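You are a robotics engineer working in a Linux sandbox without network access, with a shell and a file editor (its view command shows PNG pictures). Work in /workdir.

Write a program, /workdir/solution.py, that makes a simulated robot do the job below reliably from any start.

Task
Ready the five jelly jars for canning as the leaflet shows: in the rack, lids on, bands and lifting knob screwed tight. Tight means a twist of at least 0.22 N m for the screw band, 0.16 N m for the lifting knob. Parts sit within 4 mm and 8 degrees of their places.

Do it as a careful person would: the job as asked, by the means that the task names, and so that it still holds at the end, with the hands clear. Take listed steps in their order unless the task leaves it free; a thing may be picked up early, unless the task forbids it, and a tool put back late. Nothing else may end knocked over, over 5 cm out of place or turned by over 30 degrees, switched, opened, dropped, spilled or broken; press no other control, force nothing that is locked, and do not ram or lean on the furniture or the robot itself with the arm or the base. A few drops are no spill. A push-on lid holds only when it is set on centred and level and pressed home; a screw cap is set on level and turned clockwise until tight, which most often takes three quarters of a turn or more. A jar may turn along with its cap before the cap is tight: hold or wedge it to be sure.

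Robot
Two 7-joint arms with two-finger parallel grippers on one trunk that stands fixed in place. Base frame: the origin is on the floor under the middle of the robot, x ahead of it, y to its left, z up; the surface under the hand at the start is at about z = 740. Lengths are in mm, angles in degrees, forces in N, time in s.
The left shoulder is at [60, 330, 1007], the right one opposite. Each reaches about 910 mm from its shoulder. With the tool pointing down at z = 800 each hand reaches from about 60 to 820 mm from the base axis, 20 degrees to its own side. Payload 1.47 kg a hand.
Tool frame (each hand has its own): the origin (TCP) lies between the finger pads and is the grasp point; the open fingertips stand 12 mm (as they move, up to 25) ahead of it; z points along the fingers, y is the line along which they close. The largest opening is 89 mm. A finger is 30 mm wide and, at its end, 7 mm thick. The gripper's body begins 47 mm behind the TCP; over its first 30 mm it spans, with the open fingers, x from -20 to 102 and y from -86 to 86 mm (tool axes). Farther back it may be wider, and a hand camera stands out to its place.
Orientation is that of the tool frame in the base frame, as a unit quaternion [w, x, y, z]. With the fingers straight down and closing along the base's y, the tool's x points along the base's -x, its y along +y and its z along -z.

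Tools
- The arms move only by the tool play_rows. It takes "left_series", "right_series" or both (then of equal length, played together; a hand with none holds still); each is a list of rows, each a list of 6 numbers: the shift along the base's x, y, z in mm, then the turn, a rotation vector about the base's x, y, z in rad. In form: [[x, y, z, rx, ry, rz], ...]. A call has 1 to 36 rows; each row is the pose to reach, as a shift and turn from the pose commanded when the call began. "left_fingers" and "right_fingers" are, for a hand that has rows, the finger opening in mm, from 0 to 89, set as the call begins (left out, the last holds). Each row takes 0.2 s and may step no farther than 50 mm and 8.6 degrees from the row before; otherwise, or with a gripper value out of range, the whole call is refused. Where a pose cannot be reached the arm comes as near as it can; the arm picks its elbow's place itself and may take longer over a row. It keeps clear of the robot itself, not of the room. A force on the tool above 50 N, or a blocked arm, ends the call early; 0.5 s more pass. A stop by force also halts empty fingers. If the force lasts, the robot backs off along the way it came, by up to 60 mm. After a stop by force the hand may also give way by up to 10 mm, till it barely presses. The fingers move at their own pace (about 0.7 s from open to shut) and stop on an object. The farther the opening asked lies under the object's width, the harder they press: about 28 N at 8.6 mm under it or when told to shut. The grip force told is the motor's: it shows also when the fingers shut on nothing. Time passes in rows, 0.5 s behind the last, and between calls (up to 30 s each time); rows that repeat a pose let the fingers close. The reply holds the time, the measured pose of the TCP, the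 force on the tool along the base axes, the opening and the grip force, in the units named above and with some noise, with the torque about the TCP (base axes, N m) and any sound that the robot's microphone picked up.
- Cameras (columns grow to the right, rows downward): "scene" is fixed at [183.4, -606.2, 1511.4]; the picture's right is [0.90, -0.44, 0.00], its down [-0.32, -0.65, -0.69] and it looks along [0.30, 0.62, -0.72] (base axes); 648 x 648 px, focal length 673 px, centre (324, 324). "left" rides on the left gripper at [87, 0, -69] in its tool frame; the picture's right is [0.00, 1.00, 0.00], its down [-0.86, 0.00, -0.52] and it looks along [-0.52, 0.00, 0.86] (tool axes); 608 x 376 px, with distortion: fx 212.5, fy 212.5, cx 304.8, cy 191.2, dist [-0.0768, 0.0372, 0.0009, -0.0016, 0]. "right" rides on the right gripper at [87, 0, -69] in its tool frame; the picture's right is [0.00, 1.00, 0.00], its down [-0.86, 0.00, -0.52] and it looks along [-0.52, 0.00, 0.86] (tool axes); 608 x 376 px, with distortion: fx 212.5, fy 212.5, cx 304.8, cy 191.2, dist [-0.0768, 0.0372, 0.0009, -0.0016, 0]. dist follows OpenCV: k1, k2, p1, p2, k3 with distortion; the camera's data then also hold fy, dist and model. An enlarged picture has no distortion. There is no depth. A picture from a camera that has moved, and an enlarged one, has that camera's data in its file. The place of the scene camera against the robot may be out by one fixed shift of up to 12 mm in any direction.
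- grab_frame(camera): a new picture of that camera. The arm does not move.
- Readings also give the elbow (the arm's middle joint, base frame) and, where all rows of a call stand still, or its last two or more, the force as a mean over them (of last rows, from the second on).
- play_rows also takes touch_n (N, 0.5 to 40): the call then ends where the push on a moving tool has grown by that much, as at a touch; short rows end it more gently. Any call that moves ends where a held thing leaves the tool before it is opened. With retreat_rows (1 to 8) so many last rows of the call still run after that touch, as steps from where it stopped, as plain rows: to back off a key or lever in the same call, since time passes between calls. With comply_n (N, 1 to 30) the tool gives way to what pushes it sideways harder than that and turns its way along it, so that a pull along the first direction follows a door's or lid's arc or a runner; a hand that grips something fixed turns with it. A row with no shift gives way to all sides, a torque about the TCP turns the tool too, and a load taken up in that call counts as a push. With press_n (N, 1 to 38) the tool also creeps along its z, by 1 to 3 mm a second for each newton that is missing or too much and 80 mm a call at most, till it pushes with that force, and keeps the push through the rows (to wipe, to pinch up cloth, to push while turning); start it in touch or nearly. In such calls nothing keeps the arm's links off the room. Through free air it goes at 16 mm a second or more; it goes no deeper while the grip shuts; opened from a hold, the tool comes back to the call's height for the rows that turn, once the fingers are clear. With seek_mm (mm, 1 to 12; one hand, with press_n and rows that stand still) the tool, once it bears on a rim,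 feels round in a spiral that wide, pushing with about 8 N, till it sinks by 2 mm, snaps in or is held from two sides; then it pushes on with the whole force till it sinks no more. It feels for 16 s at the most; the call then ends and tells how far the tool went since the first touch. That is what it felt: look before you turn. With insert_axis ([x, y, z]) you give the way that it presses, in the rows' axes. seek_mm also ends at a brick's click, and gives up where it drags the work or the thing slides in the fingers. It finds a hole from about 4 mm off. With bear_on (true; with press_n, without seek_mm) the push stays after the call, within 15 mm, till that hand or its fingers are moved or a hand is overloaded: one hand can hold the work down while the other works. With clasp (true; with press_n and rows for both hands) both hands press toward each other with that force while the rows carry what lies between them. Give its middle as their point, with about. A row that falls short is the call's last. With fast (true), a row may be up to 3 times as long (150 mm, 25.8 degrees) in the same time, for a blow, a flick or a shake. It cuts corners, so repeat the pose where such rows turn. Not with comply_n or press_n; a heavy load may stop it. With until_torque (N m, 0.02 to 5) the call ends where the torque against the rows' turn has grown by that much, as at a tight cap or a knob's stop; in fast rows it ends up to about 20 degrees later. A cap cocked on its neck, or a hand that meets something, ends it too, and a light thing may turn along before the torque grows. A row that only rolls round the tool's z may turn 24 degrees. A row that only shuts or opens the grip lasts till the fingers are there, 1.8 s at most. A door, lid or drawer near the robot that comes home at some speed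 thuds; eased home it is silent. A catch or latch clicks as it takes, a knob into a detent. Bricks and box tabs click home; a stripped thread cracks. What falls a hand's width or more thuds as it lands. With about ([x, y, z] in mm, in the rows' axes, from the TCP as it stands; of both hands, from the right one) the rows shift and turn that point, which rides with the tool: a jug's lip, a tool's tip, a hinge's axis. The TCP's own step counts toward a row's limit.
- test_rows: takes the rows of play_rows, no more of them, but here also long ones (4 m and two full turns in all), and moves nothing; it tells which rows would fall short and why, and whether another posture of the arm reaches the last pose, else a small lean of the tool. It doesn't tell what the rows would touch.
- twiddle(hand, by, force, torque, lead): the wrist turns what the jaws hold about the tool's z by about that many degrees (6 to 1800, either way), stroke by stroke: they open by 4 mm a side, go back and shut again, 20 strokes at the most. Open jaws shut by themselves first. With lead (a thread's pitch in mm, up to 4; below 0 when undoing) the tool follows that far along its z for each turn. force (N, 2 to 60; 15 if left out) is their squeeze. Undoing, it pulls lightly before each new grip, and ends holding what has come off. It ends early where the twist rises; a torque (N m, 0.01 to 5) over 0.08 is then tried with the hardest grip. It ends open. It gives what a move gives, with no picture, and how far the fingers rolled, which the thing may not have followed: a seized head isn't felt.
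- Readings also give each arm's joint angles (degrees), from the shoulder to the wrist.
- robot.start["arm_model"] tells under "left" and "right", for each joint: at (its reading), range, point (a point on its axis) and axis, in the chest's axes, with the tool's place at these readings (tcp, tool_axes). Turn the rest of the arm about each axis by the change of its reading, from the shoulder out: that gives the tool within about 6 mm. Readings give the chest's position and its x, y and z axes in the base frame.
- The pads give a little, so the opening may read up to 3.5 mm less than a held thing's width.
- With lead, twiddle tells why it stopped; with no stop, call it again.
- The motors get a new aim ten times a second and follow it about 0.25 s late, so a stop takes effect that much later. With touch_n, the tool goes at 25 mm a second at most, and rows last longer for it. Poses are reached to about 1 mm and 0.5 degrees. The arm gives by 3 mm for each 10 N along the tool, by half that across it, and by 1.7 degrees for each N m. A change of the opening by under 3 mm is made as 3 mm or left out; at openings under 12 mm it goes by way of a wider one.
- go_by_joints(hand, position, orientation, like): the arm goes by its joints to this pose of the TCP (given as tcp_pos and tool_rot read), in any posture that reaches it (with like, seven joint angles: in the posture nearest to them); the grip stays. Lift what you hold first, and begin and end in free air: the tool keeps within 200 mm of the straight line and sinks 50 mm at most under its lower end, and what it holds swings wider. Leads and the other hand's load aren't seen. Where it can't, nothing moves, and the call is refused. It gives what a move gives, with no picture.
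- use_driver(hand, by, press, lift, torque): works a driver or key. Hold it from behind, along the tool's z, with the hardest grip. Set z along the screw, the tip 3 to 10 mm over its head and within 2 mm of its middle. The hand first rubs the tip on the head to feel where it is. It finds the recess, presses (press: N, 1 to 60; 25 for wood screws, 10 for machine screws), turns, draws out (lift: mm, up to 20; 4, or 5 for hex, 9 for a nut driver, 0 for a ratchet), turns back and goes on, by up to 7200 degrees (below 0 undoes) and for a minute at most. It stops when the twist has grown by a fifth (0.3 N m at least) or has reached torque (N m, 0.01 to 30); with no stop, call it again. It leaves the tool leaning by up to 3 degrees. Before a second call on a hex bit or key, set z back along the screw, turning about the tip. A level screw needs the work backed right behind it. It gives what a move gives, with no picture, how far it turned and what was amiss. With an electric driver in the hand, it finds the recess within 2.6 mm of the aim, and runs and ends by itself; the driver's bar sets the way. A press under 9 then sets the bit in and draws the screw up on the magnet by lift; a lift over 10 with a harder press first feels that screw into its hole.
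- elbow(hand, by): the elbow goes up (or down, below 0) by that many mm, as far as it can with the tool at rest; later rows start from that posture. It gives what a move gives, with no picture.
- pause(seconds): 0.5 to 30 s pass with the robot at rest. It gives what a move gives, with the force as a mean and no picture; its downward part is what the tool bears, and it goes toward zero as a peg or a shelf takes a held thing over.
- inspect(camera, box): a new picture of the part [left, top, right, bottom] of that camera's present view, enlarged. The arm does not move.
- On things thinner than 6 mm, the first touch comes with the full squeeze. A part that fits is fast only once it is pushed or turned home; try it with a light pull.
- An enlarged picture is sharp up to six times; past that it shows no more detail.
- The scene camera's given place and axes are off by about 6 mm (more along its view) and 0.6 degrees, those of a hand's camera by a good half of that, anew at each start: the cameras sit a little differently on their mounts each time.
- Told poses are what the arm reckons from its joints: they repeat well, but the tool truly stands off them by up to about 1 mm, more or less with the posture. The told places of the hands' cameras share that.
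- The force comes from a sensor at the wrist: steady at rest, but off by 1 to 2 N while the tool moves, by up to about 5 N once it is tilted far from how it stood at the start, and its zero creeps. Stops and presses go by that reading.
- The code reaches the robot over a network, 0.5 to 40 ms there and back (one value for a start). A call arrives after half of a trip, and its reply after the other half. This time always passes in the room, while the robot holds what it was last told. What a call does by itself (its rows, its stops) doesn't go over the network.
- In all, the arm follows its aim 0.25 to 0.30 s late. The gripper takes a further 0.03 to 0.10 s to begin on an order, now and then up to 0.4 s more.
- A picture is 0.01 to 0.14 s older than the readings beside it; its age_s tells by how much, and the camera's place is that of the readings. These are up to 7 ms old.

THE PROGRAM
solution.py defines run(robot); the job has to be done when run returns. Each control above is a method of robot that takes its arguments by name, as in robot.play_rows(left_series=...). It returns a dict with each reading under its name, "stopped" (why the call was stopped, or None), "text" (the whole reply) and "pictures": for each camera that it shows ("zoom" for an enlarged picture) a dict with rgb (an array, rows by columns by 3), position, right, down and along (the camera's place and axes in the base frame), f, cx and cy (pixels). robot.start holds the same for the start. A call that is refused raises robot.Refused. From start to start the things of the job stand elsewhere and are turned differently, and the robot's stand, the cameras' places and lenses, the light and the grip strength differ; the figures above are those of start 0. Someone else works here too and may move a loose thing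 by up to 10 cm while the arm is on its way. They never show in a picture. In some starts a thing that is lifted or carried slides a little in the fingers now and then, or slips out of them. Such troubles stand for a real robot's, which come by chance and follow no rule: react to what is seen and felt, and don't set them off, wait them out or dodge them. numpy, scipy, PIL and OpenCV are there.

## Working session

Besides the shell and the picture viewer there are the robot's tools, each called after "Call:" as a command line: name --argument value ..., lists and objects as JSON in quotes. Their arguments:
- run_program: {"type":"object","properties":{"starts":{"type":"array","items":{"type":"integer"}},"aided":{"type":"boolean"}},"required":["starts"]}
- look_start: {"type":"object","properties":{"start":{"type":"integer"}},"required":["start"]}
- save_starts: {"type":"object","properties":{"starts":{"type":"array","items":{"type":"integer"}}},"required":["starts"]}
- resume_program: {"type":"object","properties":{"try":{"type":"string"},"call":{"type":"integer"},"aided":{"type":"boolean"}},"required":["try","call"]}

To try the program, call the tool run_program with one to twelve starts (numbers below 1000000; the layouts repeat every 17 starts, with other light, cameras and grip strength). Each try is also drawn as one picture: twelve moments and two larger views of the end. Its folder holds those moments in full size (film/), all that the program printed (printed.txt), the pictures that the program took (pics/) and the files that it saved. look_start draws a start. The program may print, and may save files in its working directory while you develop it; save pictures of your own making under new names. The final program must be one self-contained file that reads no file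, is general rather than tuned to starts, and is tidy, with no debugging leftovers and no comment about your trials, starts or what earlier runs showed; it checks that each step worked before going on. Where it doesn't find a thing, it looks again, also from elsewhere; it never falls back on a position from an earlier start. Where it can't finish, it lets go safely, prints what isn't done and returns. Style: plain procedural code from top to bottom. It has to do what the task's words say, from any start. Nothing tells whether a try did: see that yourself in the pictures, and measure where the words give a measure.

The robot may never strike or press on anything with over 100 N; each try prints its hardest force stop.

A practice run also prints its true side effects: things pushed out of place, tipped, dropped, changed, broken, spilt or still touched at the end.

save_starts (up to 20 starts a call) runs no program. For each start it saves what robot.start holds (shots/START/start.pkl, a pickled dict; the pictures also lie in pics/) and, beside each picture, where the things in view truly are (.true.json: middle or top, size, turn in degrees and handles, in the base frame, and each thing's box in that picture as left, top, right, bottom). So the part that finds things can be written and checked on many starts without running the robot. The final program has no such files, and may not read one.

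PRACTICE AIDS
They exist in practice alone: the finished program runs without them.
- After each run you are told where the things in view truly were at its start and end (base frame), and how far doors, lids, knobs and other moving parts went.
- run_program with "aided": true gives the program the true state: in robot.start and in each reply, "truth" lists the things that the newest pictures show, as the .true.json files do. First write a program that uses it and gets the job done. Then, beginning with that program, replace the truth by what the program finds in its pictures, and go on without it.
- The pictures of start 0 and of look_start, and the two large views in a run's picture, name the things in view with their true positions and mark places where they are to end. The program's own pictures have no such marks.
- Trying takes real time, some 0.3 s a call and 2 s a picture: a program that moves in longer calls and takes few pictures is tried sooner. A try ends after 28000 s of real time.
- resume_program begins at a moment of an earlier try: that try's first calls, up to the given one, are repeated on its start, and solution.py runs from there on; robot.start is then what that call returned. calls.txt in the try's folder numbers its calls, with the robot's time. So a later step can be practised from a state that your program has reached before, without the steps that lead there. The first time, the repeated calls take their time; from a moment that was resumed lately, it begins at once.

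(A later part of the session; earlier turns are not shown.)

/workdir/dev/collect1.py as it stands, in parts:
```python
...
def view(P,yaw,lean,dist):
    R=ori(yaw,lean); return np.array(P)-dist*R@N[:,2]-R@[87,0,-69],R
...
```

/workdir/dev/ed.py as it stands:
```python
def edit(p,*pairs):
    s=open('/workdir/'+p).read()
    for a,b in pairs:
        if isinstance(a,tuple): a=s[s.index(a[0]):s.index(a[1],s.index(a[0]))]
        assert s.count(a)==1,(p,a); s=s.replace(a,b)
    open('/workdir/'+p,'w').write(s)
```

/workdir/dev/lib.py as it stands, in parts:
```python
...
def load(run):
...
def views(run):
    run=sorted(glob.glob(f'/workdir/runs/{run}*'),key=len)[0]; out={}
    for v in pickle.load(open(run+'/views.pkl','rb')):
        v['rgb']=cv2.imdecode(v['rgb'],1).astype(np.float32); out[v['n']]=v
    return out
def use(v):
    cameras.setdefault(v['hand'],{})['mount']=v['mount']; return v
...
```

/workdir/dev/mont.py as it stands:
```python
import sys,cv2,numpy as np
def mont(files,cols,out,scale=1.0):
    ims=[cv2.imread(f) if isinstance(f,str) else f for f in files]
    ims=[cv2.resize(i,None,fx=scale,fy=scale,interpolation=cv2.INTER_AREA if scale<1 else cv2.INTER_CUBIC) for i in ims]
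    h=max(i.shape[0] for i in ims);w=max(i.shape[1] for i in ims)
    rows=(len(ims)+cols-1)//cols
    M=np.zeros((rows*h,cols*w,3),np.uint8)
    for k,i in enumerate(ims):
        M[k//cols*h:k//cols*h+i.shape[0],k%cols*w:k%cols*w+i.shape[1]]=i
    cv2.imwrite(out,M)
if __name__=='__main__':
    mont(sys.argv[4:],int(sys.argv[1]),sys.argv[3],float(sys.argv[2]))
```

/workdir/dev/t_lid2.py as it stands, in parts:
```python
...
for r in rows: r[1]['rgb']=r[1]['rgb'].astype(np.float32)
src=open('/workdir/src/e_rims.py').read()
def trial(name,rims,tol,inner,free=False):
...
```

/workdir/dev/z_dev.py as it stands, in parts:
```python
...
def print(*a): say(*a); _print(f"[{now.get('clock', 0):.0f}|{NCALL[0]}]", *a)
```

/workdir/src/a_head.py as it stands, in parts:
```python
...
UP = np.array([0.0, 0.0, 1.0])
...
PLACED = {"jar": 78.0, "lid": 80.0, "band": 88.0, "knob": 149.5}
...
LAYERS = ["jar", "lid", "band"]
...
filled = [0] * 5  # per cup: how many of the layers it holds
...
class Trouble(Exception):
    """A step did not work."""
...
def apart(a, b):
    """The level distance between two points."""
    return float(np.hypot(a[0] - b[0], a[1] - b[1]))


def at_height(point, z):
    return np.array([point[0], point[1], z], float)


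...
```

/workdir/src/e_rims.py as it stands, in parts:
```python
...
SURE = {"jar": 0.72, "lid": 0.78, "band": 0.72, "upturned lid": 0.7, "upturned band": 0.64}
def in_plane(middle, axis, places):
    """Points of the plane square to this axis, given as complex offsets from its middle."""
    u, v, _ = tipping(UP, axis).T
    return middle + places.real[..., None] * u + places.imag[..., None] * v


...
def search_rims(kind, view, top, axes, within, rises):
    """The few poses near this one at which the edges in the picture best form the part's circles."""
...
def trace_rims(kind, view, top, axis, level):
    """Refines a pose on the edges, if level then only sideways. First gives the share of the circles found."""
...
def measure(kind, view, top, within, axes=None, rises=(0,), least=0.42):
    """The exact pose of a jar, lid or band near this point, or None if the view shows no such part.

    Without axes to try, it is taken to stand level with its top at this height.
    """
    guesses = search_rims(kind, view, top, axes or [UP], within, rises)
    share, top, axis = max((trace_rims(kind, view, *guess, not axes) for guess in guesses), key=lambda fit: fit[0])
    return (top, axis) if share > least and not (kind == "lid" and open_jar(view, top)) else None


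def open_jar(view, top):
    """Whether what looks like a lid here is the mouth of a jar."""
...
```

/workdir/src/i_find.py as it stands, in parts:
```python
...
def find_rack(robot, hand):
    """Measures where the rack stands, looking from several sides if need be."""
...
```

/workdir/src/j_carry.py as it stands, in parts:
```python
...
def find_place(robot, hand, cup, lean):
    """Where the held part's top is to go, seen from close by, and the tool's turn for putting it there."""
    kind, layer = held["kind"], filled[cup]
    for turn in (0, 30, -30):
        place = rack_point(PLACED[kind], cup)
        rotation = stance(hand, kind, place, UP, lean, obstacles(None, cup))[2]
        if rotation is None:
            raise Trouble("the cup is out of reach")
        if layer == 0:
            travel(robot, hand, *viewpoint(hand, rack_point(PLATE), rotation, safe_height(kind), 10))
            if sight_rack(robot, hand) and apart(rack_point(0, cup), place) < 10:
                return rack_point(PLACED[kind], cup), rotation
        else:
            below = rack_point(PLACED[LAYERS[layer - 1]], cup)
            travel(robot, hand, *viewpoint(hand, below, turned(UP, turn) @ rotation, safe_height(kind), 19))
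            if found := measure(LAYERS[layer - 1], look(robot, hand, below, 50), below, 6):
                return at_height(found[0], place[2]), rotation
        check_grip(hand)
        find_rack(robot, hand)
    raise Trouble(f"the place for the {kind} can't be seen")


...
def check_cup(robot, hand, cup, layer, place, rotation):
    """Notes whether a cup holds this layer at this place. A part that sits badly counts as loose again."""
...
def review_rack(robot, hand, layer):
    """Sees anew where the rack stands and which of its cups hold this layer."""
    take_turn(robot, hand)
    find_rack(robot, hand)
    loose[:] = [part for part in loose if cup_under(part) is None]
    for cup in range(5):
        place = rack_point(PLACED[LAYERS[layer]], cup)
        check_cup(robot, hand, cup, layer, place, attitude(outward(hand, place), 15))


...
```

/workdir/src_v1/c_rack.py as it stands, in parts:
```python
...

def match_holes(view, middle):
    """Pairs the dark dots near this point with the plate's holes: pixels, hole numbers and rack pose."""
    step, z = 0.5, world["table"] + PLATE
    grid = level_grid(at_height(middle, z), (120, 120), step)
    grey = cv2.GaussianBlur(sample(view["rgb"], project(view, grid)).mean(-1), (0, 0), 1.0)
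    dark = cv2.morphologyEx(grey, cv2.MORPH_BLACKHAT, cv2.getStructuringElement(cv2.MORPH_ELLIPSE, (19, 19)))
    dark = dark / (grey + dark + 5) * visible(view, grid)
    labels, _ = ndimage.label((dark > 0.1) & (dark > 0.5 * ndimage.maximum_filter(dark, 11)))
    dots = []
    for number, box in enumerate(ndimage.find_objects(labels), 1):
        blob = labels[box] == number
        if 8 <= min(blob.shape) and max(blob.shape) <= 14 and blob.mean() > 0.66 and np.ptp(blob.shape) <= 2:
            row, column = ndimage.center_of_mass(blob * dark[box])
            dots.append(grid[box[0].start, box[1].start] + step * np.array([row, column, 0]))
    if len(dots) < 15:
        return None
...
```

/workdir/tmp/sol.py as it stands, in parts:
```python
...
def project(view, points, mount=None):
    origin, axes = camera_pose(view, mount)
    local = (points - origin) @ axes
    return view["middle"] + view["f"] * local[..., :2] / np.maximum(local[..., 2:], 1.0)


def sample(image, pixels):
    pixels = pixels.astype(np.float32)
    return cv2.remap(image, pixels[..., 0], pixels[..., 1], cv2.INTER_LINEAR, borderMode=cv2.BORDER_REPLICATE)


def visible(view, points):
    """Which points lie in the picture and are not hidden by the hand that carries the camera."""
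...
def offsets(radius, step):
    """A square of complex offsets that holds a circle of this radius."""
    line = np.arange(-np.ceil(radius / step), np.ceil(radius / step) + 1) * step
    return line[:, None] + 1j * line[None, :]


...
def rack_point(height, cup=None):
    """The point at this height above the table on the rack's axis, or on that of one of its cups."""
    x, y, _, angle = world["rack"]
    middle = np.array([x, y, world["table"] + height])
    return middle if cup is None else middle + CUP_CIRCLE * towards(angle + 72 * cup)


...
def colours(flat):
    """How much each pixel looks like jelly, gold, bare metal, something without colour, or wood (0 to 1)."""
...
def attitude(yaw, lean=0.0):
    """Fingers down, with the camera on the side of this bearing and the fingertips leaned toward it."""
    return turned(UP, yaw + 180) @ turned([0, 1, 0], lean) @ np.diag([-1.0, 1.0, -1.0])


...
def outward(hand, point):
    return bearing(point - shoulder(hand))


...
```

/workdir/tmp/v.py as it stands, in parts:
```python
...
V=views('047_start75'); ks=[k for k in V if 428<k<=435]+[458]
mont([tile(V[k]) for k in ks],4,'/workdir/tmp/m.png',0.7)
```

```bash
cd /workdir; cat runs/051_start86/log.txt | cut -c1-220
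```

```text
[15|20] leaflet [5000  976  952  952  940  934  934  928  928  928  994 1036]
[23|25]    rack l 62 [759.8  47.1 746.    1.5] (array([0.8, 2.1]), -88.0)
[26|27]    rack l 67 [770.9  48.9 746.    1.5] (array([-0.1,  1.9]), -88.0)
[29|29]    rack l 82 [768.9  46.3 746.    1.5] (array([-2.1, -0.7]), -88.0)
[32|31]    rack l 69 [770.8  43.4 746.    1.4] (array([-0.2, -3.6]), -88.0)
[35|33]    rack l 63 [773.7  44.3 746.    1.4] (array([ 2.7, -2.7]), -88.0)
[35|33] mount [ 93.5  -1.3 -62.2] [-1.7 -0.3 -0.2] [771.   47.  746.1   1.6] 3.88
[39|35]    rack l 81 [769.2  46.5 746.    1.5] (array([-1.8, -0.5]), -88.0)
[44|37]    rack l 66 [773.8  48.9 746.    1.5] (array([2.8, 1.9]), -88.0)
[47|39]    rack l 72 [770.8  48.9 746.    1.5] (array([-0.2,  1.9]), -88.0)
[50|41]    rack l 85 [768.9  46.5 746.    1.5] (array([-2.1, -0.5]), -88.0)
[52|43]    rack l 70 [770.5  43.4 746.    1.4] (array([-0.5, -3.6]), -88.0)
[55|45]    rack l 62 [773.8  44.3 746.    1.4] (array([ 2.8, -2.7]), -88.0)
[55|45] mount [ 87.6  -4.1 -66.4] [-0.1  0.3 -0.3] [771.5  46.9 746.1   1.8] 0.15
[64|49]    rack r 54 [775.1  46.1 746.    1.7] (array([ 4.1, -0.9]), -88.0)
[67|51]    rack r 71 [774.6  49.5 746.    1.7] (array([3.6, 2.5]), -88.0)
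[70|53]    rack r 85 [771.3  48.5 746.    1.7] (array([0.3, 1.5]), -88.0)
[73|55]    rack r 63 [771.6  47.5 746.    1.7] (array([0.6, 0.5]), -88.0)
[76|57]    rack r 53 [771.6  45.8 746.    1.7] (array([ 0.6, -1.2]), -88.0)
[76|57] mount [ 84.8   2.6 -64.8] [ 0.1 -0.1  0.1] [771.7  46.3 746.4   1.6] 0.13
[76|57] stock jar [[682, 310], [532, 392], [856, 196], [746, 208], [680, 400]]
[76|57] stock lid [[696, -218], [696, -128], [696, -306], [784, -216], [784, -128]]
[76|57] stock band [[662, 522], [606, -154], [550, -236], [528, 204], [592, -400]]
[76|57] stock knob [[750, 388]]
[76|57] == state scene
[88|61]    rack l 80 [771.6  47.  746.    1.8] (array([0.6, 0. ]), -88.0)
[93|63]    feel False [-0.1 -0.5 -0.3] [0.2, 0.2, 0.0]
[106|70]    rack l 73 [684.   45.3 746.    2.9] (array([-0. ,  0.3]), -87.0)
[106|70] Traceback (most recent call last):
  File "solution.py", line 1806, in run
    try: (globals().get('dev_run') or _run)(robot)
         ~~~~~~~~~~~~~~~~~~~~~~~~~~~~~~~~~~^^^^^^^
  File "solution.py", line 1715, in run
    next_step(robot)
    ~~~~~~~~~^^^^^^^
  File "solution.py", line 1738, in outer
    r = inner(*a, **k)
  File "solution.py", line 1695, in next_step
    bring_one(robot, LAYERS[min(filled)])
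    ~~~~~~~~~^^^^^^^^^^^^^^^^^^^^^^^^^^^^
  File "solution.py", line 1675, in bring_one
    choice = choose(kind)
  File "solution.py", line 1812, in choose
    def choose(kind): raise SystemError('enough')
                      ^^^^^^^^^^^^^^^^^^^^^^^^^^^
SystemError: enough

[106|70] , LAYERS[min(filled)])
    ~~~~~~~~~^^^^^^^^^^^^^^^^^^^^^^^^^^^^
  File "solution.py", line 1675, in bring_one
    choice = choose(kind)
  File "solution.py", line 1812, in choose
    def choose(kind): raise SystemError('enough')
                      ^^^^^^^^^^^^^^^^^^^^^^^^^^^
SystemError: enough

[106|70] END [0, 0, 0, 0, 0]
```

```bash
cd /workdir; cat src/d_spot.py | head -50; ls -d runs/0[34]* | wc -l; for d in runs/0[345]*; do [ -f $d/views.pkl ] && echo -n "$(basename $d) "; done; nproc
```

```text
# ---------------------------------------------------------------- spotting loose parts

def ramp(value, low, high):
    return np.clip((value - low) / (high - low), 0, 1)


def colours(flat):
    """How much each pixel looks like jelly, gold, bare metal, something without colour, or wood (0 to 1)."""
    red, green, blue = np.moveaxis(flat + 4, -1, 0)
    jelly = ramp(red / green, 1.15, 1.5) * ramp(blue / green, 0.85, 1.0)
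    gold = ramp(blue / green, 0.62, 0.48) * ramp(green / red, 0.55, 0.65)
    metal = ramp(blue / red, 0.68, 0.8) * ramp(green / red, 0.8, 0.88) * ramp(green, 45, 75)
    plain = ramp((blue + 15) / (red + 15), 0.62, 0.78) * ramp((green + 15) / (red + 15), 0.65, 0.8)
    wood = ramp(blue / red, 0.8, 0.7) * ramp(red, 40, 70) * (1 - jelly) * (1 - gold)
    return {"jelly": jelly, "gold": gold, "metal": metal, "plain": plain, "wood": wood}


def likeness(kind, flat, seen, step):
    """For each place in a levelled picture, how much it looks like the top of such a part."""
    colour, field = colours(flat), edge_field(flat, seen)

    def circle(radius):
        return ndimage.maximum_filter(np.maximum(roundness(field, radius, step), 0), 3)

    if kind == "jar":
        return mean_over(colour["jelly"], 0, 18, step) * (0.2 + circle(21) + circle(25)) / 1.4
    if kind == "lid":
        return mean_over(colour["metal"], 0, 21, step) * mean_over(1 - colour["metal"], 29, 35, step) * circle(25)
    if kind == "band":
        glare = ramp(flat[..., 1], 200, 240)
        ring = mean_over(np.maximum(colour["gold"], glare), 21, 28, step)
        hole = 1 - mean_over(np.maximum(colour["jelly"], glare), 0, 15, step)
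        return ring * hole * (circle(29) + circle(20)) / 1.6
    red = mean_over(flat[..., 0], 0, 5, step)
    around = np.sort([np.roll(red, np.round(30 / step * towards(a)[:2]).astype(int), (0, 1))
                      for a in range(0, 360, 45)], 0)
    darker = ramp(mean_over(flat[..., 0], 0, 16, step) / (around[2] + 1), 0.9, 0.6)
    return mean_over(colour["plain"], 0, 16, step) * darker * ramp(mean_over(colour["wood"], 24, 34, step), 0.4, 0.7)


def spot(kind, views, middle, half, height):
    """Rough places at this height where the views agree on such a part, best first, as (score, top) pairs."""
    step = 2.0
    grid = level_grid(at_height(middle, world["table"] + height), half, step)
    total, weights = 0.0, 0.15
    for view in views:
        seen = visible(view, grid)
        ray = grid - camera_pose(view)[0]
76
030_start1 031_start34 031_start35 031_start36 031_start37 031_start39 031_start40 031_start41 031_start42 031_start43 031_start44 031_start47 031_start50 032_start37 033_start23 033_start4 034_start1 034_start35 034_start36 034_start37 034_start40 034_start41 034_start42 034_start43 034_start44 034_start47 034_start51 034_start55 035_start41 035_start56 035_start57 035_start58 035_start59 035_start60 035_start61 035_start62 035_start63 035_start64 035_start65 035_start66 036_start61 037_start41 038_start41 039_start63 039_start66 039_start67 039_start68 039_start69 039_start70 039_start71 039_start72 039_start73 039_start74 039_start75 039_start76 040_start63 040_start66 040_start67 040_start68 040_start70 040_start71 040_start72 040_start73 040_start74 040_start75 040_start76 040_start77 042_start75 043_start75 044_start75 045_start75 046_start75 047_start75 048_start75 049_start68 051_start86 2
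```

```bash
cd /workdir; cat > dev/t_mouth.py <<'P'
from lib import *
rows=[]
for d in sorted(glob.glob('/workdir/runs/03[59]_start*')+glob.glob('/workdir/runs/040_start*')):
    if not os.path.exists(d+'/views.pkl'): continue
    for v in pickle.load(open(d+'/views.pkl','rb')):
        P=v['P']
        if P is None or not v['truth'] or abs(P[2]-818)>2.5: continue
        T=v['truth']
        rack=[t for t in T if t['name'].endswith('rack')]
        if not rack or not 60<apart(rack[0]['centre'],P)<86: continue
        near=lambda k,lo:[t for t in T if t['name'].endswith(k) and apart(t['centre'],P)<15 and lo<t['centre'][2]<lo+20]
        state='band' if near('band',808) else 'lid' if near('lid',808) else 'jar' if near('jar',772) else 'empty'
        v['rgb']=cv2.imdecode(v['rgb'],1).astype(np.float32); use(v)
        face=sample(v['rgb'],project(v,in_plane(at_height(P,818-8.8),UP,offsets(12,1.0))))
        r,g,b=face.reshape(-1,3).mean(0)
        rows.append((state,float(colours(face)['jelly'].mean()),r,g,b,os.path.basename(d),v['n']))
pickle.dump(rows,open('/workdir/tmp/mouth.pkl','wb'))
for s in ('jar','empty','lid','band'):
    R=sorted((r for r in rows if r[0]==s),key=lambda r:r[1]); print(s,len(R))
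    if R: print('  pct',np.percentile([r[1] for r in R],[0,1,5,25,50,95,100]).round(2))
    for r in (R[:10] if s=='jar' else R[-3:]): print('   ',round(r[1],2),np.round(r[2:5]),r[5:])
P
cd dev; time python t_mouth.py
```

```text
jar 338
  pct [0.   0.02 0.19 0.91 1.   1.   1.  ]
    0.0 [222. 213. 204.] ('035_start60', 179)
    0.0 [243. 231. 229.] ('040_start77', 195)
    0.01 [209. 170. 149.] ('035_start59', 240)
    0.02 [204. 193. 197.] ('035_start57', 239)
    0.02 [210. 200. 193.] ('040_start74', 198)
    0.03 [195. 181. 170.] ('035_start60', 158)
    0.04 [215. 197. 189.] ('040_start74', 240)
    0.04 [121.  73.  61.] ('035_start59', 220)
    0.04 [179. 167. 164.] ('035_start58', 236)
    0.04 [223. 210. 207.] ('035_start57', 197)
empty 47
  pct [0. 0. 0. 0. 0. 0. 0.]
    0.0 [127. 124. 122.] ('035_start63', 277)
    0.0 [115. 111. 109.] ('035_start63', 273)
    0.0 [102.  99.  96.] ('035_start63', 281)
lid 270
  pct [0.   0.   0.   0.   0.   0.   0.04]
    0.0 [211. 183. 163.] ('035_start59', 230)
    0.0 [231. 200. 176.] ('035_start59', 282)
    0.04 [216. 209. 206.] ('035_start41', 237)
band 0
real	0m2.246s
user	0m1.467s
sys	0m0.742s
```

```bash
cd /workdir/dev; sed -i 's|rows.append((state,|q=0\n        if state in ("jar","empty"): q=max(trace_rims("jar",v,*g_,True)[0] for g_ in search_rims("jar",v,P,[UP],12,(0,)))\n        rows.append((state,|; s|os.path.basename(d),v\[.n.\]))|os.path.basename(d),v["n"],round(q,2)))|' t_mouth.py; cat >> t_mouth.py <<'P'
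print('low jelly jars',[(round(r[1],2),r[7]) for r in rows if r[0]=='jar' and r[1]<0.4])
print('low q jars',[(round(r[1],2),r[7]) for r in rows if r[0]=='jar' and r[7]<0.72])
print('empty',sorted(r[7] for r in rows if r[0]=='empty'))
P
time python t_mouth.py | tail -3
```

```text
low jelly jars [(0.07, 0.82), (0.1, 0.5), (0.19, 0.84), (0.04, 0.73), (0.02, 0.54), (0.1, 0.48), (0.19, 0.47), (0.04, 0.59), (0.26, 0.53), (0.04, 0.62), (0.01, 0.57), (0.03, 0.89), (0.0, 0.71), (0.31, 0.81), (0.38, 0.88), (0.33, 0.86), (0.28, 0.81), (0.2, 0.57), (0.02, 0.59), (0.04, 0.52), (0.27, 0.81), (0.05, 0.54), (0.06, 0.82), (0.05, 0.67), (0.0, 0.63)]
low q jars [(0.1, 0.5), (0.81, 0.7), (0.02, 0.54), (0.1, 0.48), (0.19, 0.47), (0.04, 0.59), (0.26, 0.53), (1.0, 0.66), (0.04, 0.62), (0.01, 0.57), (0.0, 0.71), (1.0, 0.55), (1.0, 0.67), (1.0, 0.67), (1.0, 0.63), (1.0, 0.62), (1.0, 0.63), (1.0, 0.61), (1.0, 0.64), (1.0, 0.61), (1.0, 0.56), (0.2, 0.57), (0.02, 0.59), (0.58, 0.7), (0.04, 0.52), (0.05, 0.54), (0.05, 0.67), (0.0, 0.63)]
empty [0.33, 0.33, 0.34, 0.35, 0.35, 0.35, 0.36, 0.36, 0.37, 0.37, 0.37, 0.37, 0.37, 0.37, 0.38, 0.38, 0.38, 0.38, 0.38, 0.38, 0.38, 0.39, 0.39, 0.39, 0.39, 0.39, 0.4, 0.4, 0.4, 0.4, 0.4, 0.4, 0.4, 0.41, 0.41, 0.41, 0.41, 0.41, 0.41, 0.42, 0.42, 0.43, 0.49, 0.5, 0.54, 0.54, 0.59]
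real	0m16.571s
user	0m16.221s
sys	0m0.504s
```

```bash
cd /workdir/dev; cat > t_mouth2.py <<'P'
from lib import *
rows=pickle.load(open('/workdir/tmp/mouth.pkl','rb'))
sel=[r for r in rows if r[0]=='jar' and r[1]<0.3 and r[7]<0.75]+sorted([r for r in rows if r[0]=='empty'],key=lambda r:-r[7])[:9]
ims=[];cache={}
for r in sel:
    V=cache.setdefault(r[5],None) or views(r[5]); cache[r[5]]=V
    v=use(V[r[6]]); P=v['P']
    flat=sample(v['rgb'],project(v,in_plane(at_height(P,818-8.8),UP,offsets(45,0.5))))
    j=colours(flat)['jelly']; d=np.abs(offsets(45,0.5))
    print(r[0],r[7],[round(float(j[d<k].mean()),3) for k in (12,21,28,34)])
    im=flat[...,::-1].astype(np.uint8).copy(); cv2.putText(im,f"{r[0]} {r[7]}",(2,14),0,.5,(0,255,0),1); ims.append(im)
mont(ims,7,'/workdir/tmp/m.png',1.2)
P
python t_mouth2.py
```

```text
bash: 12117 Killed                     python t_mouth2.py
```

View /workdir/tmp/m.png

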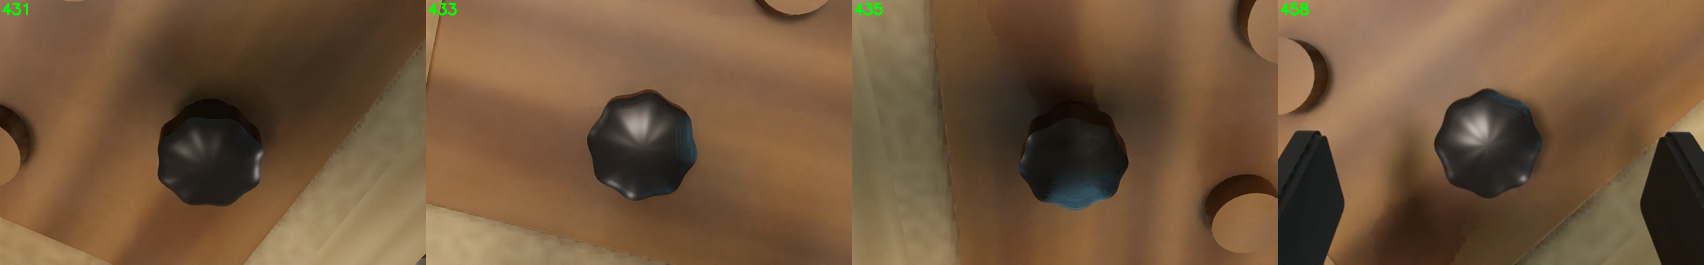

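```bash
cd /workdir/dev; cat > t_mouth2.py <<'P'
from lib import *
rows=pickle.load(open('/workdir/tmp/mouth.pkl','rb'))
sel=[r for r in rows if r[0]=='jar' and r[1]<0.3 and r[7]<0.75]+sorted([r for r in rows if r[0]=='empty'],key=lambda r:-r[7])[:9]
ims=[]
for r in sel:
    v=next(v for v in pickle.load(open(f'/workdir/runs/{r[5]}/views.pkl','rb')) if v['n']==r[6])
    v['rgb']=cv2.imdecode(v['rgb'],1).astype(np.float32); use(v); P=v['P']
    flat=sample(v['rgb'],project(v,in_plane(at_height(P,818-8.8),UP,offsets(45,0.5))))
    j=colours(flat)['jelly']; d=np.abs(offsets(45,0.5))
    print(r[0],r[7],[round(float(j[d<k].mean()),3) for k in (12,21,28,34)], 'held' if v['held'] else '')
    im=flat[...,::-1].astype(np.uint8).copy(); cv2.putText(im,f"{r[0]} {r[7]}",(2,14),0,.5,(0,255,0),1); ims.append(im)
mont(ims,8,'/workdir/tmp/mouth.png',1.0)
P
python t_mouth2.py
```

```text
jar 0.5 [0.065, 0.161, 0.101, 0.069] held
jar 0.73 [0.021, 0.07, 0.047, 0.032] held
jar 0.54 [0.006, 0.078, 0.062, 0.042] held
jar 0.48 [0.081, 0.135, 0.079, 0.053] held
jar 0.47 [0.185, 0.202, 0.116, 0.079] held
jar 0.59 [0.029, 0.095, 0.056, 0.038] held
jar 0.53 [0.236, 0.31, 0.183, 0.124] held
jar 0.62 [0.023, 0.084, 0.055, 0.038] held
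jar 0.57 [0.011, 0.006, 0.004, 0.003] held
jar 0.71 [0.0, 0.0, 0.001, 0.001] held
jar 0.57 [0.184, 0.227, 0.151, 0.103] held
jar 0.59 [0.004, 0.043, 0.026, 0.018] held
jar 0.52 [0.022, 0.077, 0.056, 0.038] held
jar 0.54 [0.028, 0.117, 0.076, 0.052] held
jar 0.67 [0.025, 0.113, 0.085, 0.058] held
jar 0.63 [0.0, 0.0, 0.011, 0.017] held
empty 0.59 [0.0, 0.0, 0.0, 0.0] 
empty 0.54 [0.0, 0.011, 0.052, 0.088] held
empty 0.54 [0.0, 0.004, 0.024, 0.049] held
empty 0.5 [0.0, 0.0, 0.0, 0.0] 
empty 0.49 [0.0, 0.0, 0.0, 0.0] 
empty 0.43 [0.0, 0.0, 0.0, 0.0] 
empty 0.42 [0.0, 0.0, 0.0, 0.003] 
empty 0.42 [0.0, 0.0, 0.0, 0.0] 
empty 0.41 [0.0, 0.0, 0.0, 0.0] 
```

View /workdir/tmp/mouth.png

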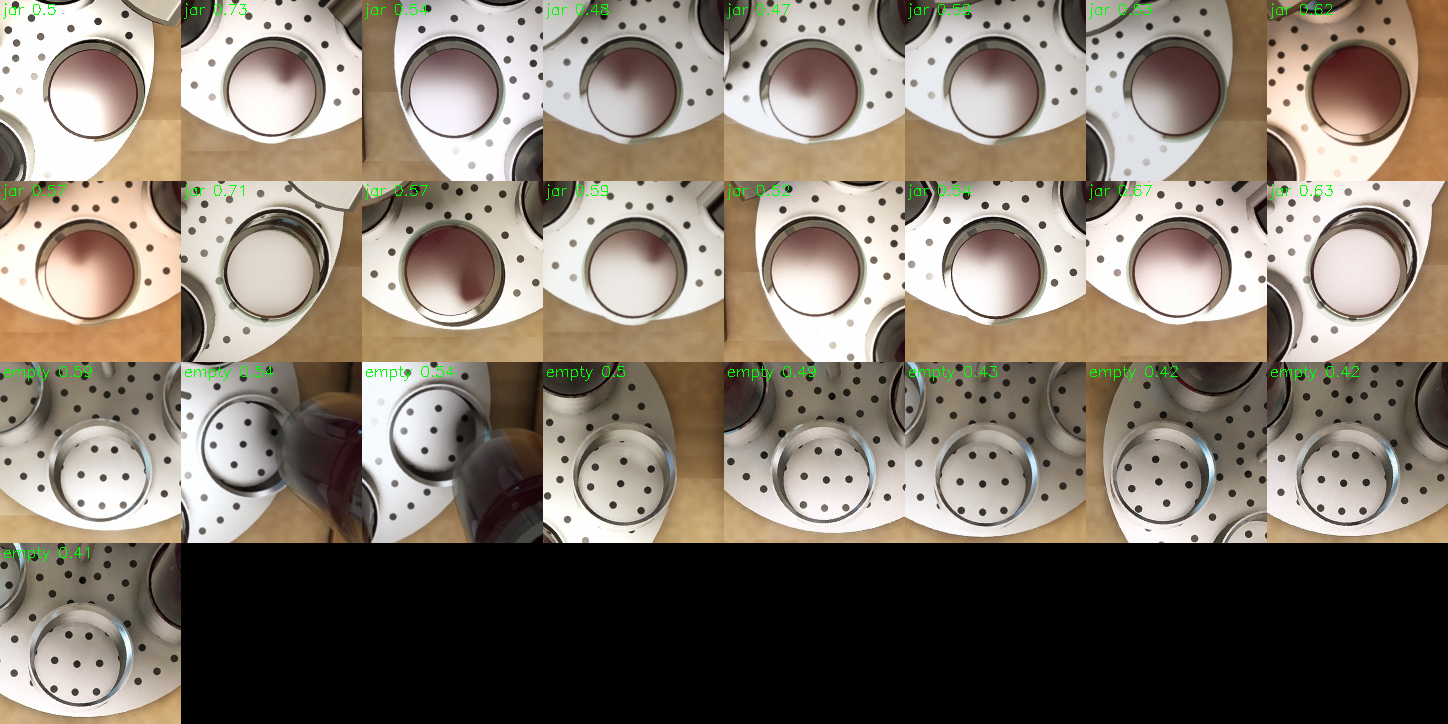

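```bash
cd /workdir/dev; python - <<'P'
from ed import edit
edit('src/c_rack.py',
('''def match_holes(view, middle):''','''def dot_darkness(view, grid):
    """How much darker than its surroundings each point of a half-millimetre grid is, where it lies in a small dot."""
    grey = cv2.GaussianBlur(sample(view["rgb"], project(view, grid)).mean(-1), (0, 0), 1.0)
    dark = cv2.morphologyEx(grey, cv2.MORPH_BLACKHAT, cv2.getStructuringElement(cv2.MORPH_ELLIPSE, (19, 19)))
    return dark / (grey + dark + 5) * visible(view, grid)


def match_holes(view, middle):'''),
('''    grey = cv2.GaussianBlur(sample(view["rgb"], project(view, grid)).mean(-1), (0, 0), 1.0)
    dark = cv2.morphologyEx(grey, cv2.MORPH_BLACKHAT, cv2.getStructuringElement(cv2.MORPH_ELLIPSE, (19, 19)))
    dark = dark / (grey + dark + 5) * visible(view, grid)
''','''    dark = dot_darkness(view, grid)
'''))
P
cat > t_mouth3.py <<'P'
from lib import *
import collections
rows=pickle.load(open('/workdir/tmp/mouth.pkl','rb')); by=collections.defaultdict(list)
for r in rows: by[r[5]].append(r)
out=collections.defaultdict(list)
for run,R in by.items():
    V={v['n']:v for v in pickle.load(open(f'/workdir/runs/{run}/views.pkl','rb'))}
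    for r in R:
        v=dict(V[r[6]]); v['rgb']=cv2.imdecode(v['rgb'],1).astype(np.float32); use(v); P=v['P']
        top=P
        if r[0]!='lid': top=max((trace_rims('jar',v,*g,True) for g in search_rims('jar',v,P,[UP],12,(0,))),key=lambda f:f[0])[1]
        dark=dot_darkness(v,in_plane(top-8.8*UP,UP,offsets(10,0.5)))
        out[r[0]].append((round(float((dark>0.08).mean()),3),round(float(dark.max()),2),round(r[1],2),r[7],run,r[6]))
for k,o in out.items():
    o.sort(); print(k,len(o)); print('  ',o[:6] if k=='empty' else o[-8:])
    if k=='jar': print('   low jelly',[x[:3] for x in o if x[2]<0.3])
P
python t_mouth3.py
```

```text
jar 338
   [(0.153, 0.19, 0.2, 0.57, '040_start71', 197), (0.162, 0.18, 0.31, 0.81, '035_start65', 239), (0.181, 0.23, 0.1, 0.48, '035_start58', 228), (0.189, 0.3, 0.07, 0.82, '035_start41', 227), (0.189, 0.33, 0.04, 0.59, '035_start58', 236), (0.205, 0.31, 0.05, 0.54, '040_start75', 246), (0.211, 0.35, 0.01, 0.57, '035_start59', 240), (0.216, 0.33, 0.06, 0.82, '040_start76', 218)]
   low jelly [(0.0, 0.03, 0.0), (0.0, 0.03, 0.0), (0.0, 0.06, 0.28), (0.045, 0.12, 0.26), (0.047, 0.16, 0.04), (0.058, 0.11, 0.19), (0.083, 0.15, 0.27), (0.087, 0.15, 0.19), (0.095, 0.4, 0.02), (0.104, 0.34, 0.04), (0.125, 0.17, 0.1), (0.126, 0.27, 0.03), (0.127, 0.31, 0.05), (0.133, 0.21, 0.02), (0.147, 0.24, 0.04), (0.153, 0.19, 0.2), (0.181, 0.23, 0.1), (0.189, 0.3, 0.07), (0.189, 0.33, 0.04), (0.205, 0.31, 0.05), (0.211, 0.35, 0.01), (0.216, 0.33, 0.06)]
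lid 270
   [(0.079, 0.71, 0.04, 0, '035_start41', 237), (0.084, 0.19, 0.0, 0, '040_start63', 324), (0.095, 0.36, 0.0, 0, '040_start68', 468), (0.137, 0.22, 0.0, 0, '035_start62', 356), (0.141, 0.22, 0.0, 0, '040_start66', 259), (0.141, 0.25, 0.0, 0, '040_start73', 309), (0.146, 0.21, 0.0, 0, '035_start56', 287), (0.148, 0.23, 0.0, 0, '040_start68', 446)]
empty 47
   [(0.058, 0.65, 0.0, 0.59, '039_start75', 72), (0.079, 0.72, 0.0, 0.49, '035_start61', 219), (0.081, 0.76, 0.0, 0.41, '039_start75', 78), (0.091, 0.77, 0.0, 0.5, '040_start68', 144), (0.092, 0.75, 0.0, 0.36, '039_start75', 74), (0.096, 0.76, 0.0, 0.36, '039_start68', 73)]
```

```bash
cd /workdir/dev; python - <<'P'
from ed import edit
edit('src/c_rack.py',
(('def dot_darkness(view, grid):','def match_holes(view, middle):'),'' ),
)
P
sed -n 28,42p ../src/c_rack.py; cat ed.py
```

```text
    score = ndimage.gaussian_filter(np.sum(maps, 0), 1)
    return grid[np.unravel_index(score.argmax(), score.shape)] if score.max() > 0.1 else None


def match_holes(view, middle):
    """Pairs the dark dots near this point with the plate's holes: pixels, hole numbers and rack pose."""
    step, z = 0.5, world["table"] + PLATE
    grid = level_grid(at_height(middle, z), (120, 120), step)
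    dark = dot_darkness(view, grid)
    labels, _ = ndimage.label((dark > 0.1) & (dark > 0.5 * ndimage.maximum_filter(dark, 11)))
    dots = []
    for number, box in enumerate(ndimage.find_objects(labels), 1):
        blob = labels[box] == number
        if 8 <= min(blob.shape) and max(blob.shape) <= 14 and blob.mean() > 0.66 and np.ptp(blob.shape) <= 2:
            row, column = ndimage.center_of_mass(blob * dark[box])
def edit(p,*pairs):
    s=open('/workdir/'+p).read()
    for a,b in pairs:
        if isinstance(a,tuple): a=s[s.index(a[0]):s.index(a[1],s.index(a[0]))]
        assert s.count(a)==1,(p,a); s=s.replace(a,b)
    open('/workdir/'+p,'w').write(s)
```

```bash
cd /workdir/dev; python - <<'P'
from ed import edit
edit('src/c_rack.py',
('''    dark = dot_darkness(view, grid)
''','''    grey = cv2.GaussianBlur(sample(view["rgb"], project(view, grid)).mean(-1), (0, 0), 1.0)
    dark = cv2.morphologyEx(grey, cv2.MORPH_BLACKHAT, cv2.getStructuringElement(cv2.MORPH_ELLIPSE, (19, 19)))
    dark = dark / (grey + dark + 5) * visible(view, grid)
'''))
s=open('t_mouth3.py').read()
s=s.replace("dark=dot_darkness(v,in_plane(top-8.8*UP,UP,offsets(10,0.5)))","""grey=cv2.GaussianBlur(sample(v['rgb'],project(v,in_plane(top-8.8*UP,UP,offsets(11,1.0)))).mean(-1),(0,0),0.7)
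        dark=1-(grey+20)/(ndimage.median_filter(grey,9,mode='nearest')+20)""")
s=s.replace("out[r[0]].append((round(float((dark>0.08).mean()),3),round(float(dark.max()),2),","out[r[0]].append((round(float(dark.max()),2),round(float((dark>0.08).mean()),3),")
open('t_mouth3.py','w').write(s)
P
python t_mouth3.py; diff <(cat ../src/c_rack.py | sed -n '/def match_holes/,/def fit_mount/p') <(sed -n '/def match_holes/,/def fit_mount/p' ../runs/050_start86/solution.py) && echo same
```

```text
jar 338
   [(0.09, 0.009, 0.1, 0.48, '035_start58', 228), (0.11, 0.013, 0.04, 0.59, '035_start58', 236), (0.11, 0.026, 0.06, 0.82, '040_start76', 218), (0.12, 0.034, 0.01, 0.57, '035_start59', 240), (0.12, 0.038, 0.02, 0.59, '040_start74', 198), (0.14, 0.045, 0.04, 0.73, '035_start57', 197), (0.18, 0.04, 0.45, 0.91, '035_start41', 269), (0.18, 0.042, 0.33, 0.86, '040_start67', 186)]
   low jelly [(0.01, 0.0, 0.0), (0.01, 0.0, 0.0), (0.02, 0.0, 0.28), (0.03, 0.0, 0.02), (0.03, 0.0, 0.04), (0.04, 0.0, 0.04), (0.04, 0.0, 0.1), (0.04, 0.0, 0.26), (0.05, 0.0, 0.19), (0.05, 0.0, 0.2), (0.05, 0.0, 0.27), (0.07, 0.0, 0.05), (0.07, 0.0, 0.19), (0.08, 0.0, 0.05), (0.08, 0.004, 0.07), (0.09, 0.004, 0.03), (0.09, 0.009, 0.1), (0.11, 0.013, 0.04), (0.11, 0.026, 0.06), (0.12, 0.034, 0.01), (0.12, 0.038, 0.02), (0.14, 0.045, 0.04)]
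lid 270
   [(0.08, 0.0, 0.0, 0, '040_start68', 273), (0.08, 0.0, 0.0, 0, '040_start68', 446), (0.09, 0.002, 0.0, 0, '040_start63', 324), (0.12, 0.017, 0.0, 0, '040_start68', 468), (0.14, 0.002, 0.0, 0, '035_start63', 363), (0.16, 0.002, 0.0, 0, '035_start63', 341), (0.16, 0.015, 0.0, 0, '035_start41', 239), (0.38, 0.078, 0.04, 0, '035_start41', 237)]
empty 47
   [(0.56, 0.085, 0.0, 0.59, '039_start75', 72), (0.59, 0.117, 0.0, 0.33, '039_start74', 146), (0.63, 0.083, 0.0, 0.33, '039_start75', 88), (0.63, 0.093, 0.0, 0.49, '035_start61', 219), (0.63, 0.121, 0.0, 0.54, '035_start63', 281), (0.63, 0.142, 0.0, 0.35, '039_start74', 144)]
same
```

```bash
cd /workdir/dev; python - <<'P'
from ed import edit
edit('src/e_rims.py',
('''    return (top, axis) if share > least and not (kind == "lid" and open_jar(view, top)) else None

''','''    if share <= least or (kind == "lid" and open_jar(view, top)):
        return None
    return None if kind == "jar" and share < SURE[kind] and empty_cup(view, top) else (top, axis)


def empty_cup(view, top):
    """Whether what looks like the mouth of a jar here is a cup, with the plate's holes in its floor."""
    face = sample(view["rgb"], project(view, in_plane(top - 9 * UP, UP, offsets(11, 1.0))))
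    grey = cv2.GaussianBlur(face.mean(-1), (0, 0), 0.7) + 20
    return (grey / ndimage.median_filter(grey, 9, mode="nearest")).min() < 0.85

'''))
edit('src/j_carry.py',
('''        find_rack(robot, hand)
    raise Trouble(f"the place for the {kind} can't be seen")''','''        find_rack(robot, hand)
    filled[cup] = max(0, layer - 1)  # the layer beneath is in doubt till the rack has been reviewed
    raise Trouble(f"the place for the {kind} can't be seen")'''),
('''        place = rack_point(PLACED[LAYERS[layer]], cup)
        check_cup(robot, hand, cup, layer, place, attitude(outward(hand, place), 15))''',
'''        if filled[cup] <= layer + 1:
            place = rack_point(PLACED[LAYERS[layer]], cup)
            check_cup(robot, hand, cup, layer, place, attitude(outward(hand, place), 15))'''))
P
cat > t_mouth4.py <<'P'
from lib import *
import collections
rows=pickle.load(open('/workdir/tmp/mouth.pkl','rb')); by=collections.defaultdict(list)
for r in rows:
    if r[0] in ('jar','empty') and r[7]<0.8: by[r[5]].append(r)
out=collections.Counter()
for run,R in by.items():
    V={v['n']:v for v in pickle.load(open(f'/workdir/runs/{run}/views.pkl','rb'))}
    for r in R:
        v=dict(V[r[6]]); v['rgb']=cv2.imdecode(v['rgb'],1).astype(np.float32); use(v)
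        out[r[0],bool(measure('jar',v,v['P'],12))]+=1
print(out)
P
python t_mouth4.py; cd ..; dev/res.sh 040_start76 35
```

```text
Counter({('empty', False): 47, ('jar', True): 45})
runs/040_start76/state_35_719.pkl 719
```

Call:
resume_program --try "040_start76" --call 719 --aided true

```text
start 76: the program ran to its end; ended at 1402 s after 85 calls; force stops 0; side effects: none; picture: runs/052_start76/film.png
truly, at the start (base frame, mm): canner rack middle [660.0, 40.0, 799.0], turned -90.0 degrees; plum jelly jar middle [630.0, 398.0, 783.0], turned -90.0 degrees; flat jar lid middle [641.0, -173.0, 763.0], turned -90.0 degrees; plum jelly jar middle [630.0, 310.0, 783.0], turned -90.0 degrees; flat jar lid middle [641.0, -261.0, 763.0], turned -90.0 degrees; plum jelly jar middle [770.0, 352.0, 781.0], turned 125.0 degrees; flat jar lid middle [642.0, -349.0, 763.0], turned -90.0 degrees; plum jelly jar middle [652.0, 521.0, 776.0], turned -26.0 degrees; flat jar lid middle [729.0, -172.0, 763.0], turned -90.0 degrees; plum jelly jar middle [674.0, 210.0, 783.0], turned -34.0 degrees; flat jar lid middle [729.0, -260.0, 763.0], turned -90.0 degrees; screw band middle [553.0, -173.0, 755.0], turned 90.0 degrees; screw band middle [533.0, -258.0, 755.0], turned 8.0 degrees; screw band middle [496.0, -63.0, 748.0], turned 10.0 degrees; screw band middle [499.0, 130.0, 748.0], turned -165.0 degrees; screw band middle [491.0, 224.0, 753.0], turned 125.0 degrees
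truly, at the end (base frame, mm): canner rack middle [668.0, 42.0, 799.0], turned -89.0 degrees; plum jelly jar middle [690.0, -27.0, 782.0], turned -55.0 degrees; flat jar lid middle [690.0, 110.0, 818.0], turned 20.0 degrees; plum jelly jar middle [608.0, 84.0, 782.0], turned 16.0 degrees; flat jar lid middle [609.0, -1.0, 818.0], turned 5.0 degrees; plum jelly jar middle [742.0, 43.0, 782.0], turned 161.0 degrees; flat jar lid middle [742.0, 43.0, 818.0], turned 41.0 degrees; plum jelly jar middle [610.0, -1.0, 782.0], turned -6.0 degrees; flat jar lid middle [690.0, -27.0, 818.0], turned 13.0 degrees; plum jelly jar middle [690.0, 111.0, 782.0], turned 29.0 degrees; flat jar lid middle [607.0, 85.0, 818.0], turned -66.0 degrees; screw band middle [610.0, -1.0, 815.0], turned 91.0 degrees; screw band middle [690.0, -27.0, 815.0], turned -9.0 degrees; screw band middle [742.0, 43.0, 815.0], turned -2.0 degrees; screw band middle [690.0, 111.0, 815.0], turned 167.0 degrees; screw band middle [608.0, 84.0, 815.0], turned 12.0 degrees
[1402|804] Done.
```

```bash
cd /workdir; cut -c1-200 runs/052_start76/log.txt | tail -22; cat src/*.py > solution.py; python -m py_compile solution.py; python -m pyflakes solution.py 2>&1 | head; awk 'length>120' solution.py | wc -l; wc -l solution.py
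```

```text
[1306|758]    twist 260.0 False [666.3  42.3 883.9] -155 [-3.8, 1.7, 9.5] T 0.02 0.05 39.5 [ 379.7 -479.4  990.3] [0.0, -1.5, -0.8]
[1320|763]    twist 260.0 False [665.8  42.1 883.9] -155 [-4.8, 1.3, 9.4] T 0.02 0.05 39.5 [ 379.7 -479.4  990.3] [0.0, -1.5, -0.5]
[1334|768]    twist 260.0 False [668.1  42.4 883.5] -155 [-3.1, 2.8, 10.3] T 0.01 0.05 39.5 [ 379.7 -479.4  990.4] [-0.4, -1.6, -0.8]
[1347|773]    twist 260.0 False [666.4  41.9 883.8] -155 [-4.7, 1.5, 10.5] T 0.03 0.05 39.5 [ 379.7 -479.4  990.4] [-0.2, -1.6, -1.1]
[1362|778]    twist 260.0 False [666.3  41.8 883.3] -155 [-3.5, 1.6, 10.4] T 0.03 0.05 39.5 [ 379.7 -479.4  990.3] [-0.2, -1.6, -1.2]
[1371|783]    twist 260.0 True [667.4  42.7 884.8] 39 [0.3, 0.3, 0.7] T -0.17 0.05 40.0 [ 379.9 -479.5  990.2] [-0.1, -1.5, -1.2]
[1372|784]    twist 1.5 False [667.5  42.7 884.8] 38 [-4.3, 2.0, 9.6] T 0.17 0.04 40.0 [ 379.7 -479.4  990.3] [-0.1, -1.6, -1.0]
[1373|785]    twist 1.5 False [667.5  42.7 884.8] 37 [-4.0, 2.5, 9.6] T 0.2 0.04 40.0 [ 379.7 -479.4  990.3] [-0.2, -1.7, -1.0]
[1374|786]    twist 1.5 False [667.5  42.7 884.8] 35 [-4.0, 2.2, 9.9] T 0.21 0.05 40.0 [ 379.7 -479.4  990.3] [-0.1, -1.6, -1.0]
[1376|787]    twist 1.5 False [667.6  42.6 884.8] 34 [-3.9, 2.4, 10.2] T 0.22 0.05 40.0 [ 379.7 -479.4  990.4] [-0.3, -1.6, -0.9]
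[1377|788]    twist 1.5 False [667.6  42.6 884.8] 33 [-4.3, 2.1, 9.7] T 0.23 0.04 40.0 [ 379.7 -479.4  990.4] [-0.1, -1.4, -1.0]
[1378|789]    twist 1.5 False [667.6  42.6 884.8] 31 [-4.7, 2.6, 10.8] T 0.23 0.04 40.0 [ 379.7 -479.4  990.4] [-0.2, -1.5, -0.9]
[1379|790]    twist 1.5 False [667.7  42.6 884.8] 30 [-4.9, 2.3, 10.7] T 0.27 0.05 40.0 [ 379.6 -479.4  990.4] [-0.1, -1.4, -1.1]
[1380|791]    twist 1.5 False [667.7  42.6 884.7] 28 [-4.4, 1.6, 9.5] T 0.29 0.05 40.0 [ 379.7 -479.4  990.3] [-0.1, -1.7, -0.9]
[1381|792]    twist 1.5 False [667.8  42.5 884.7] 26 [-5.7, 2.6, 9.6] T 0.25 0.04 40.0 [ 379.6 -479.4  990.4] [-0.3, -1.5, -0.9]
[1382|793]    twist 1.5 False [667.9  42.5 884.7] 25 [-4.8, 2.4, 10.3] T 0.18 0.04 40.0 [ 379.6 -479.4  990.4] [0.0, -1.5, -1.0]
[1383|794]    twist 1.5 False [667.9  42.5 884.6] 23 [-4.0, 2.0, 9.4] T 0.27 0.04 40.0 [ 379.7 -479.4  990.4] [-0.4, -1.5, -0.8]
[1385|795]    twist 1.5 False [667.9  42.4 884.3] 22 [-5.0, 2.4, 9.2] T 0.34 0.04 39.5 [ 379.7 -479.4  990.4] [-0.3, -1.5, -1.1]
[1398|803]    knob 3 115 (array([666.9,  41.7, 879.5]), array([ -2.2,  -0.6, 100. ]))
[1398|803] == state 36
[1402|804] Done.
[1402|804] END [3, 3, 3, 3, 3]
python3.13: No module named pyflakes
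0
1736 solution.py
```

View /workdir/runs/052_start76/film.png

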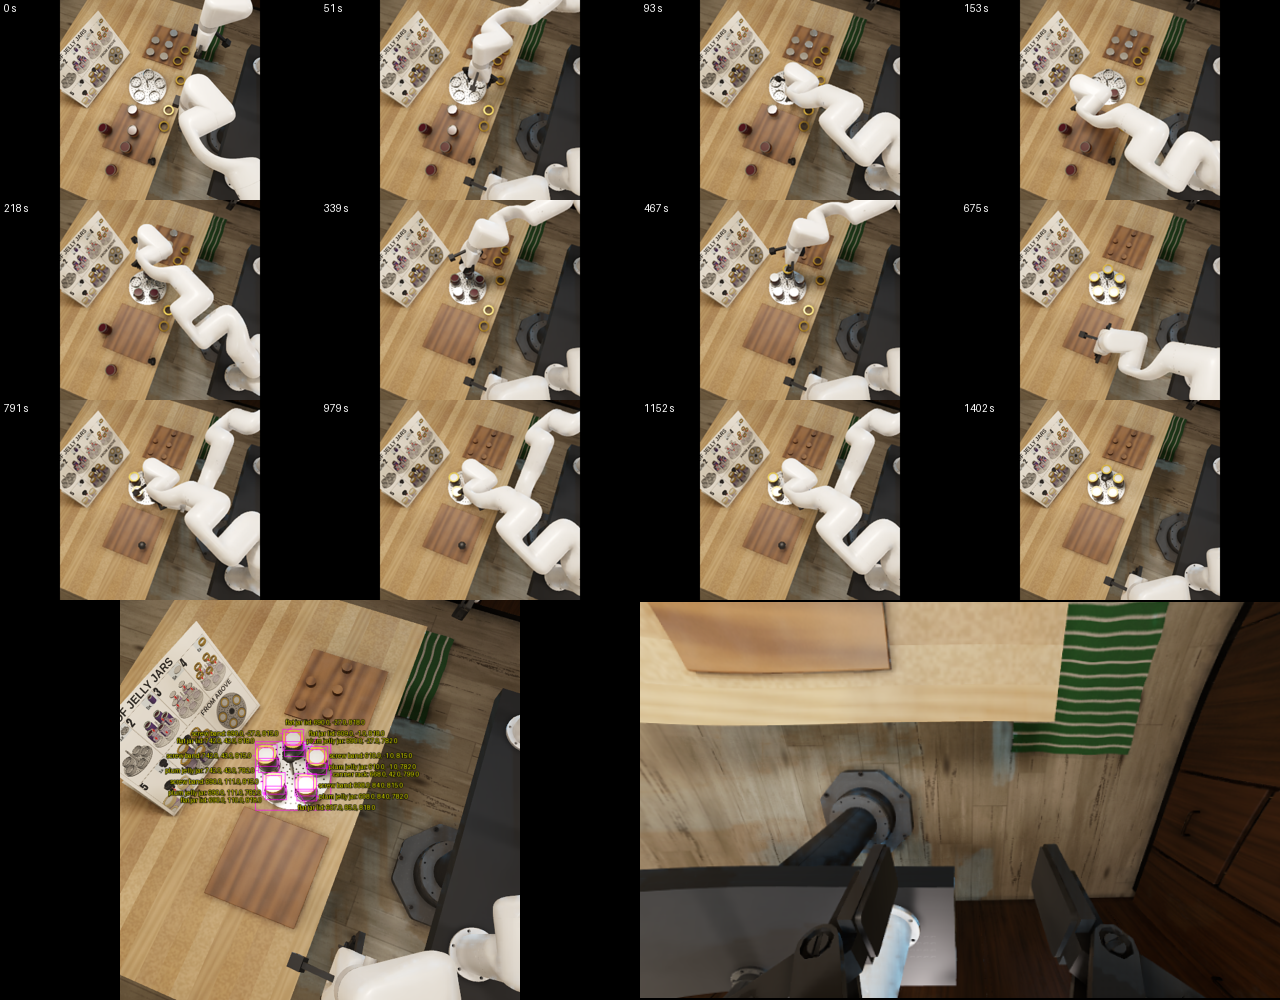

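```bash
cd /workdir; python - <<'P'
import symtable,builtins,ast,re
src=open('solution.py').read(); top=symtable.symtable(src,'s','exec')
defined={s.get_name() for s in top.get_symbols() if s.is_assigned() or s.is_imported() or s.is_namespace()}|set(dir(builtins))
def walk(t):
    for s in t.get_symbols():
        if s.is_global() and s.is_referenced() and s.get_name() not in defined: print('undefined',t.get_name(),s.get_name())
    for c in t.get_children(): walk(c)
walk(top)
for n in defined-set(dir(builtins)):
    if len(re.findall(r'\b'+n+r'\b',src))<2: print('unused',n)
print('truth' in src, 'open(' in src)
P
```

```text
unused run
False False
```

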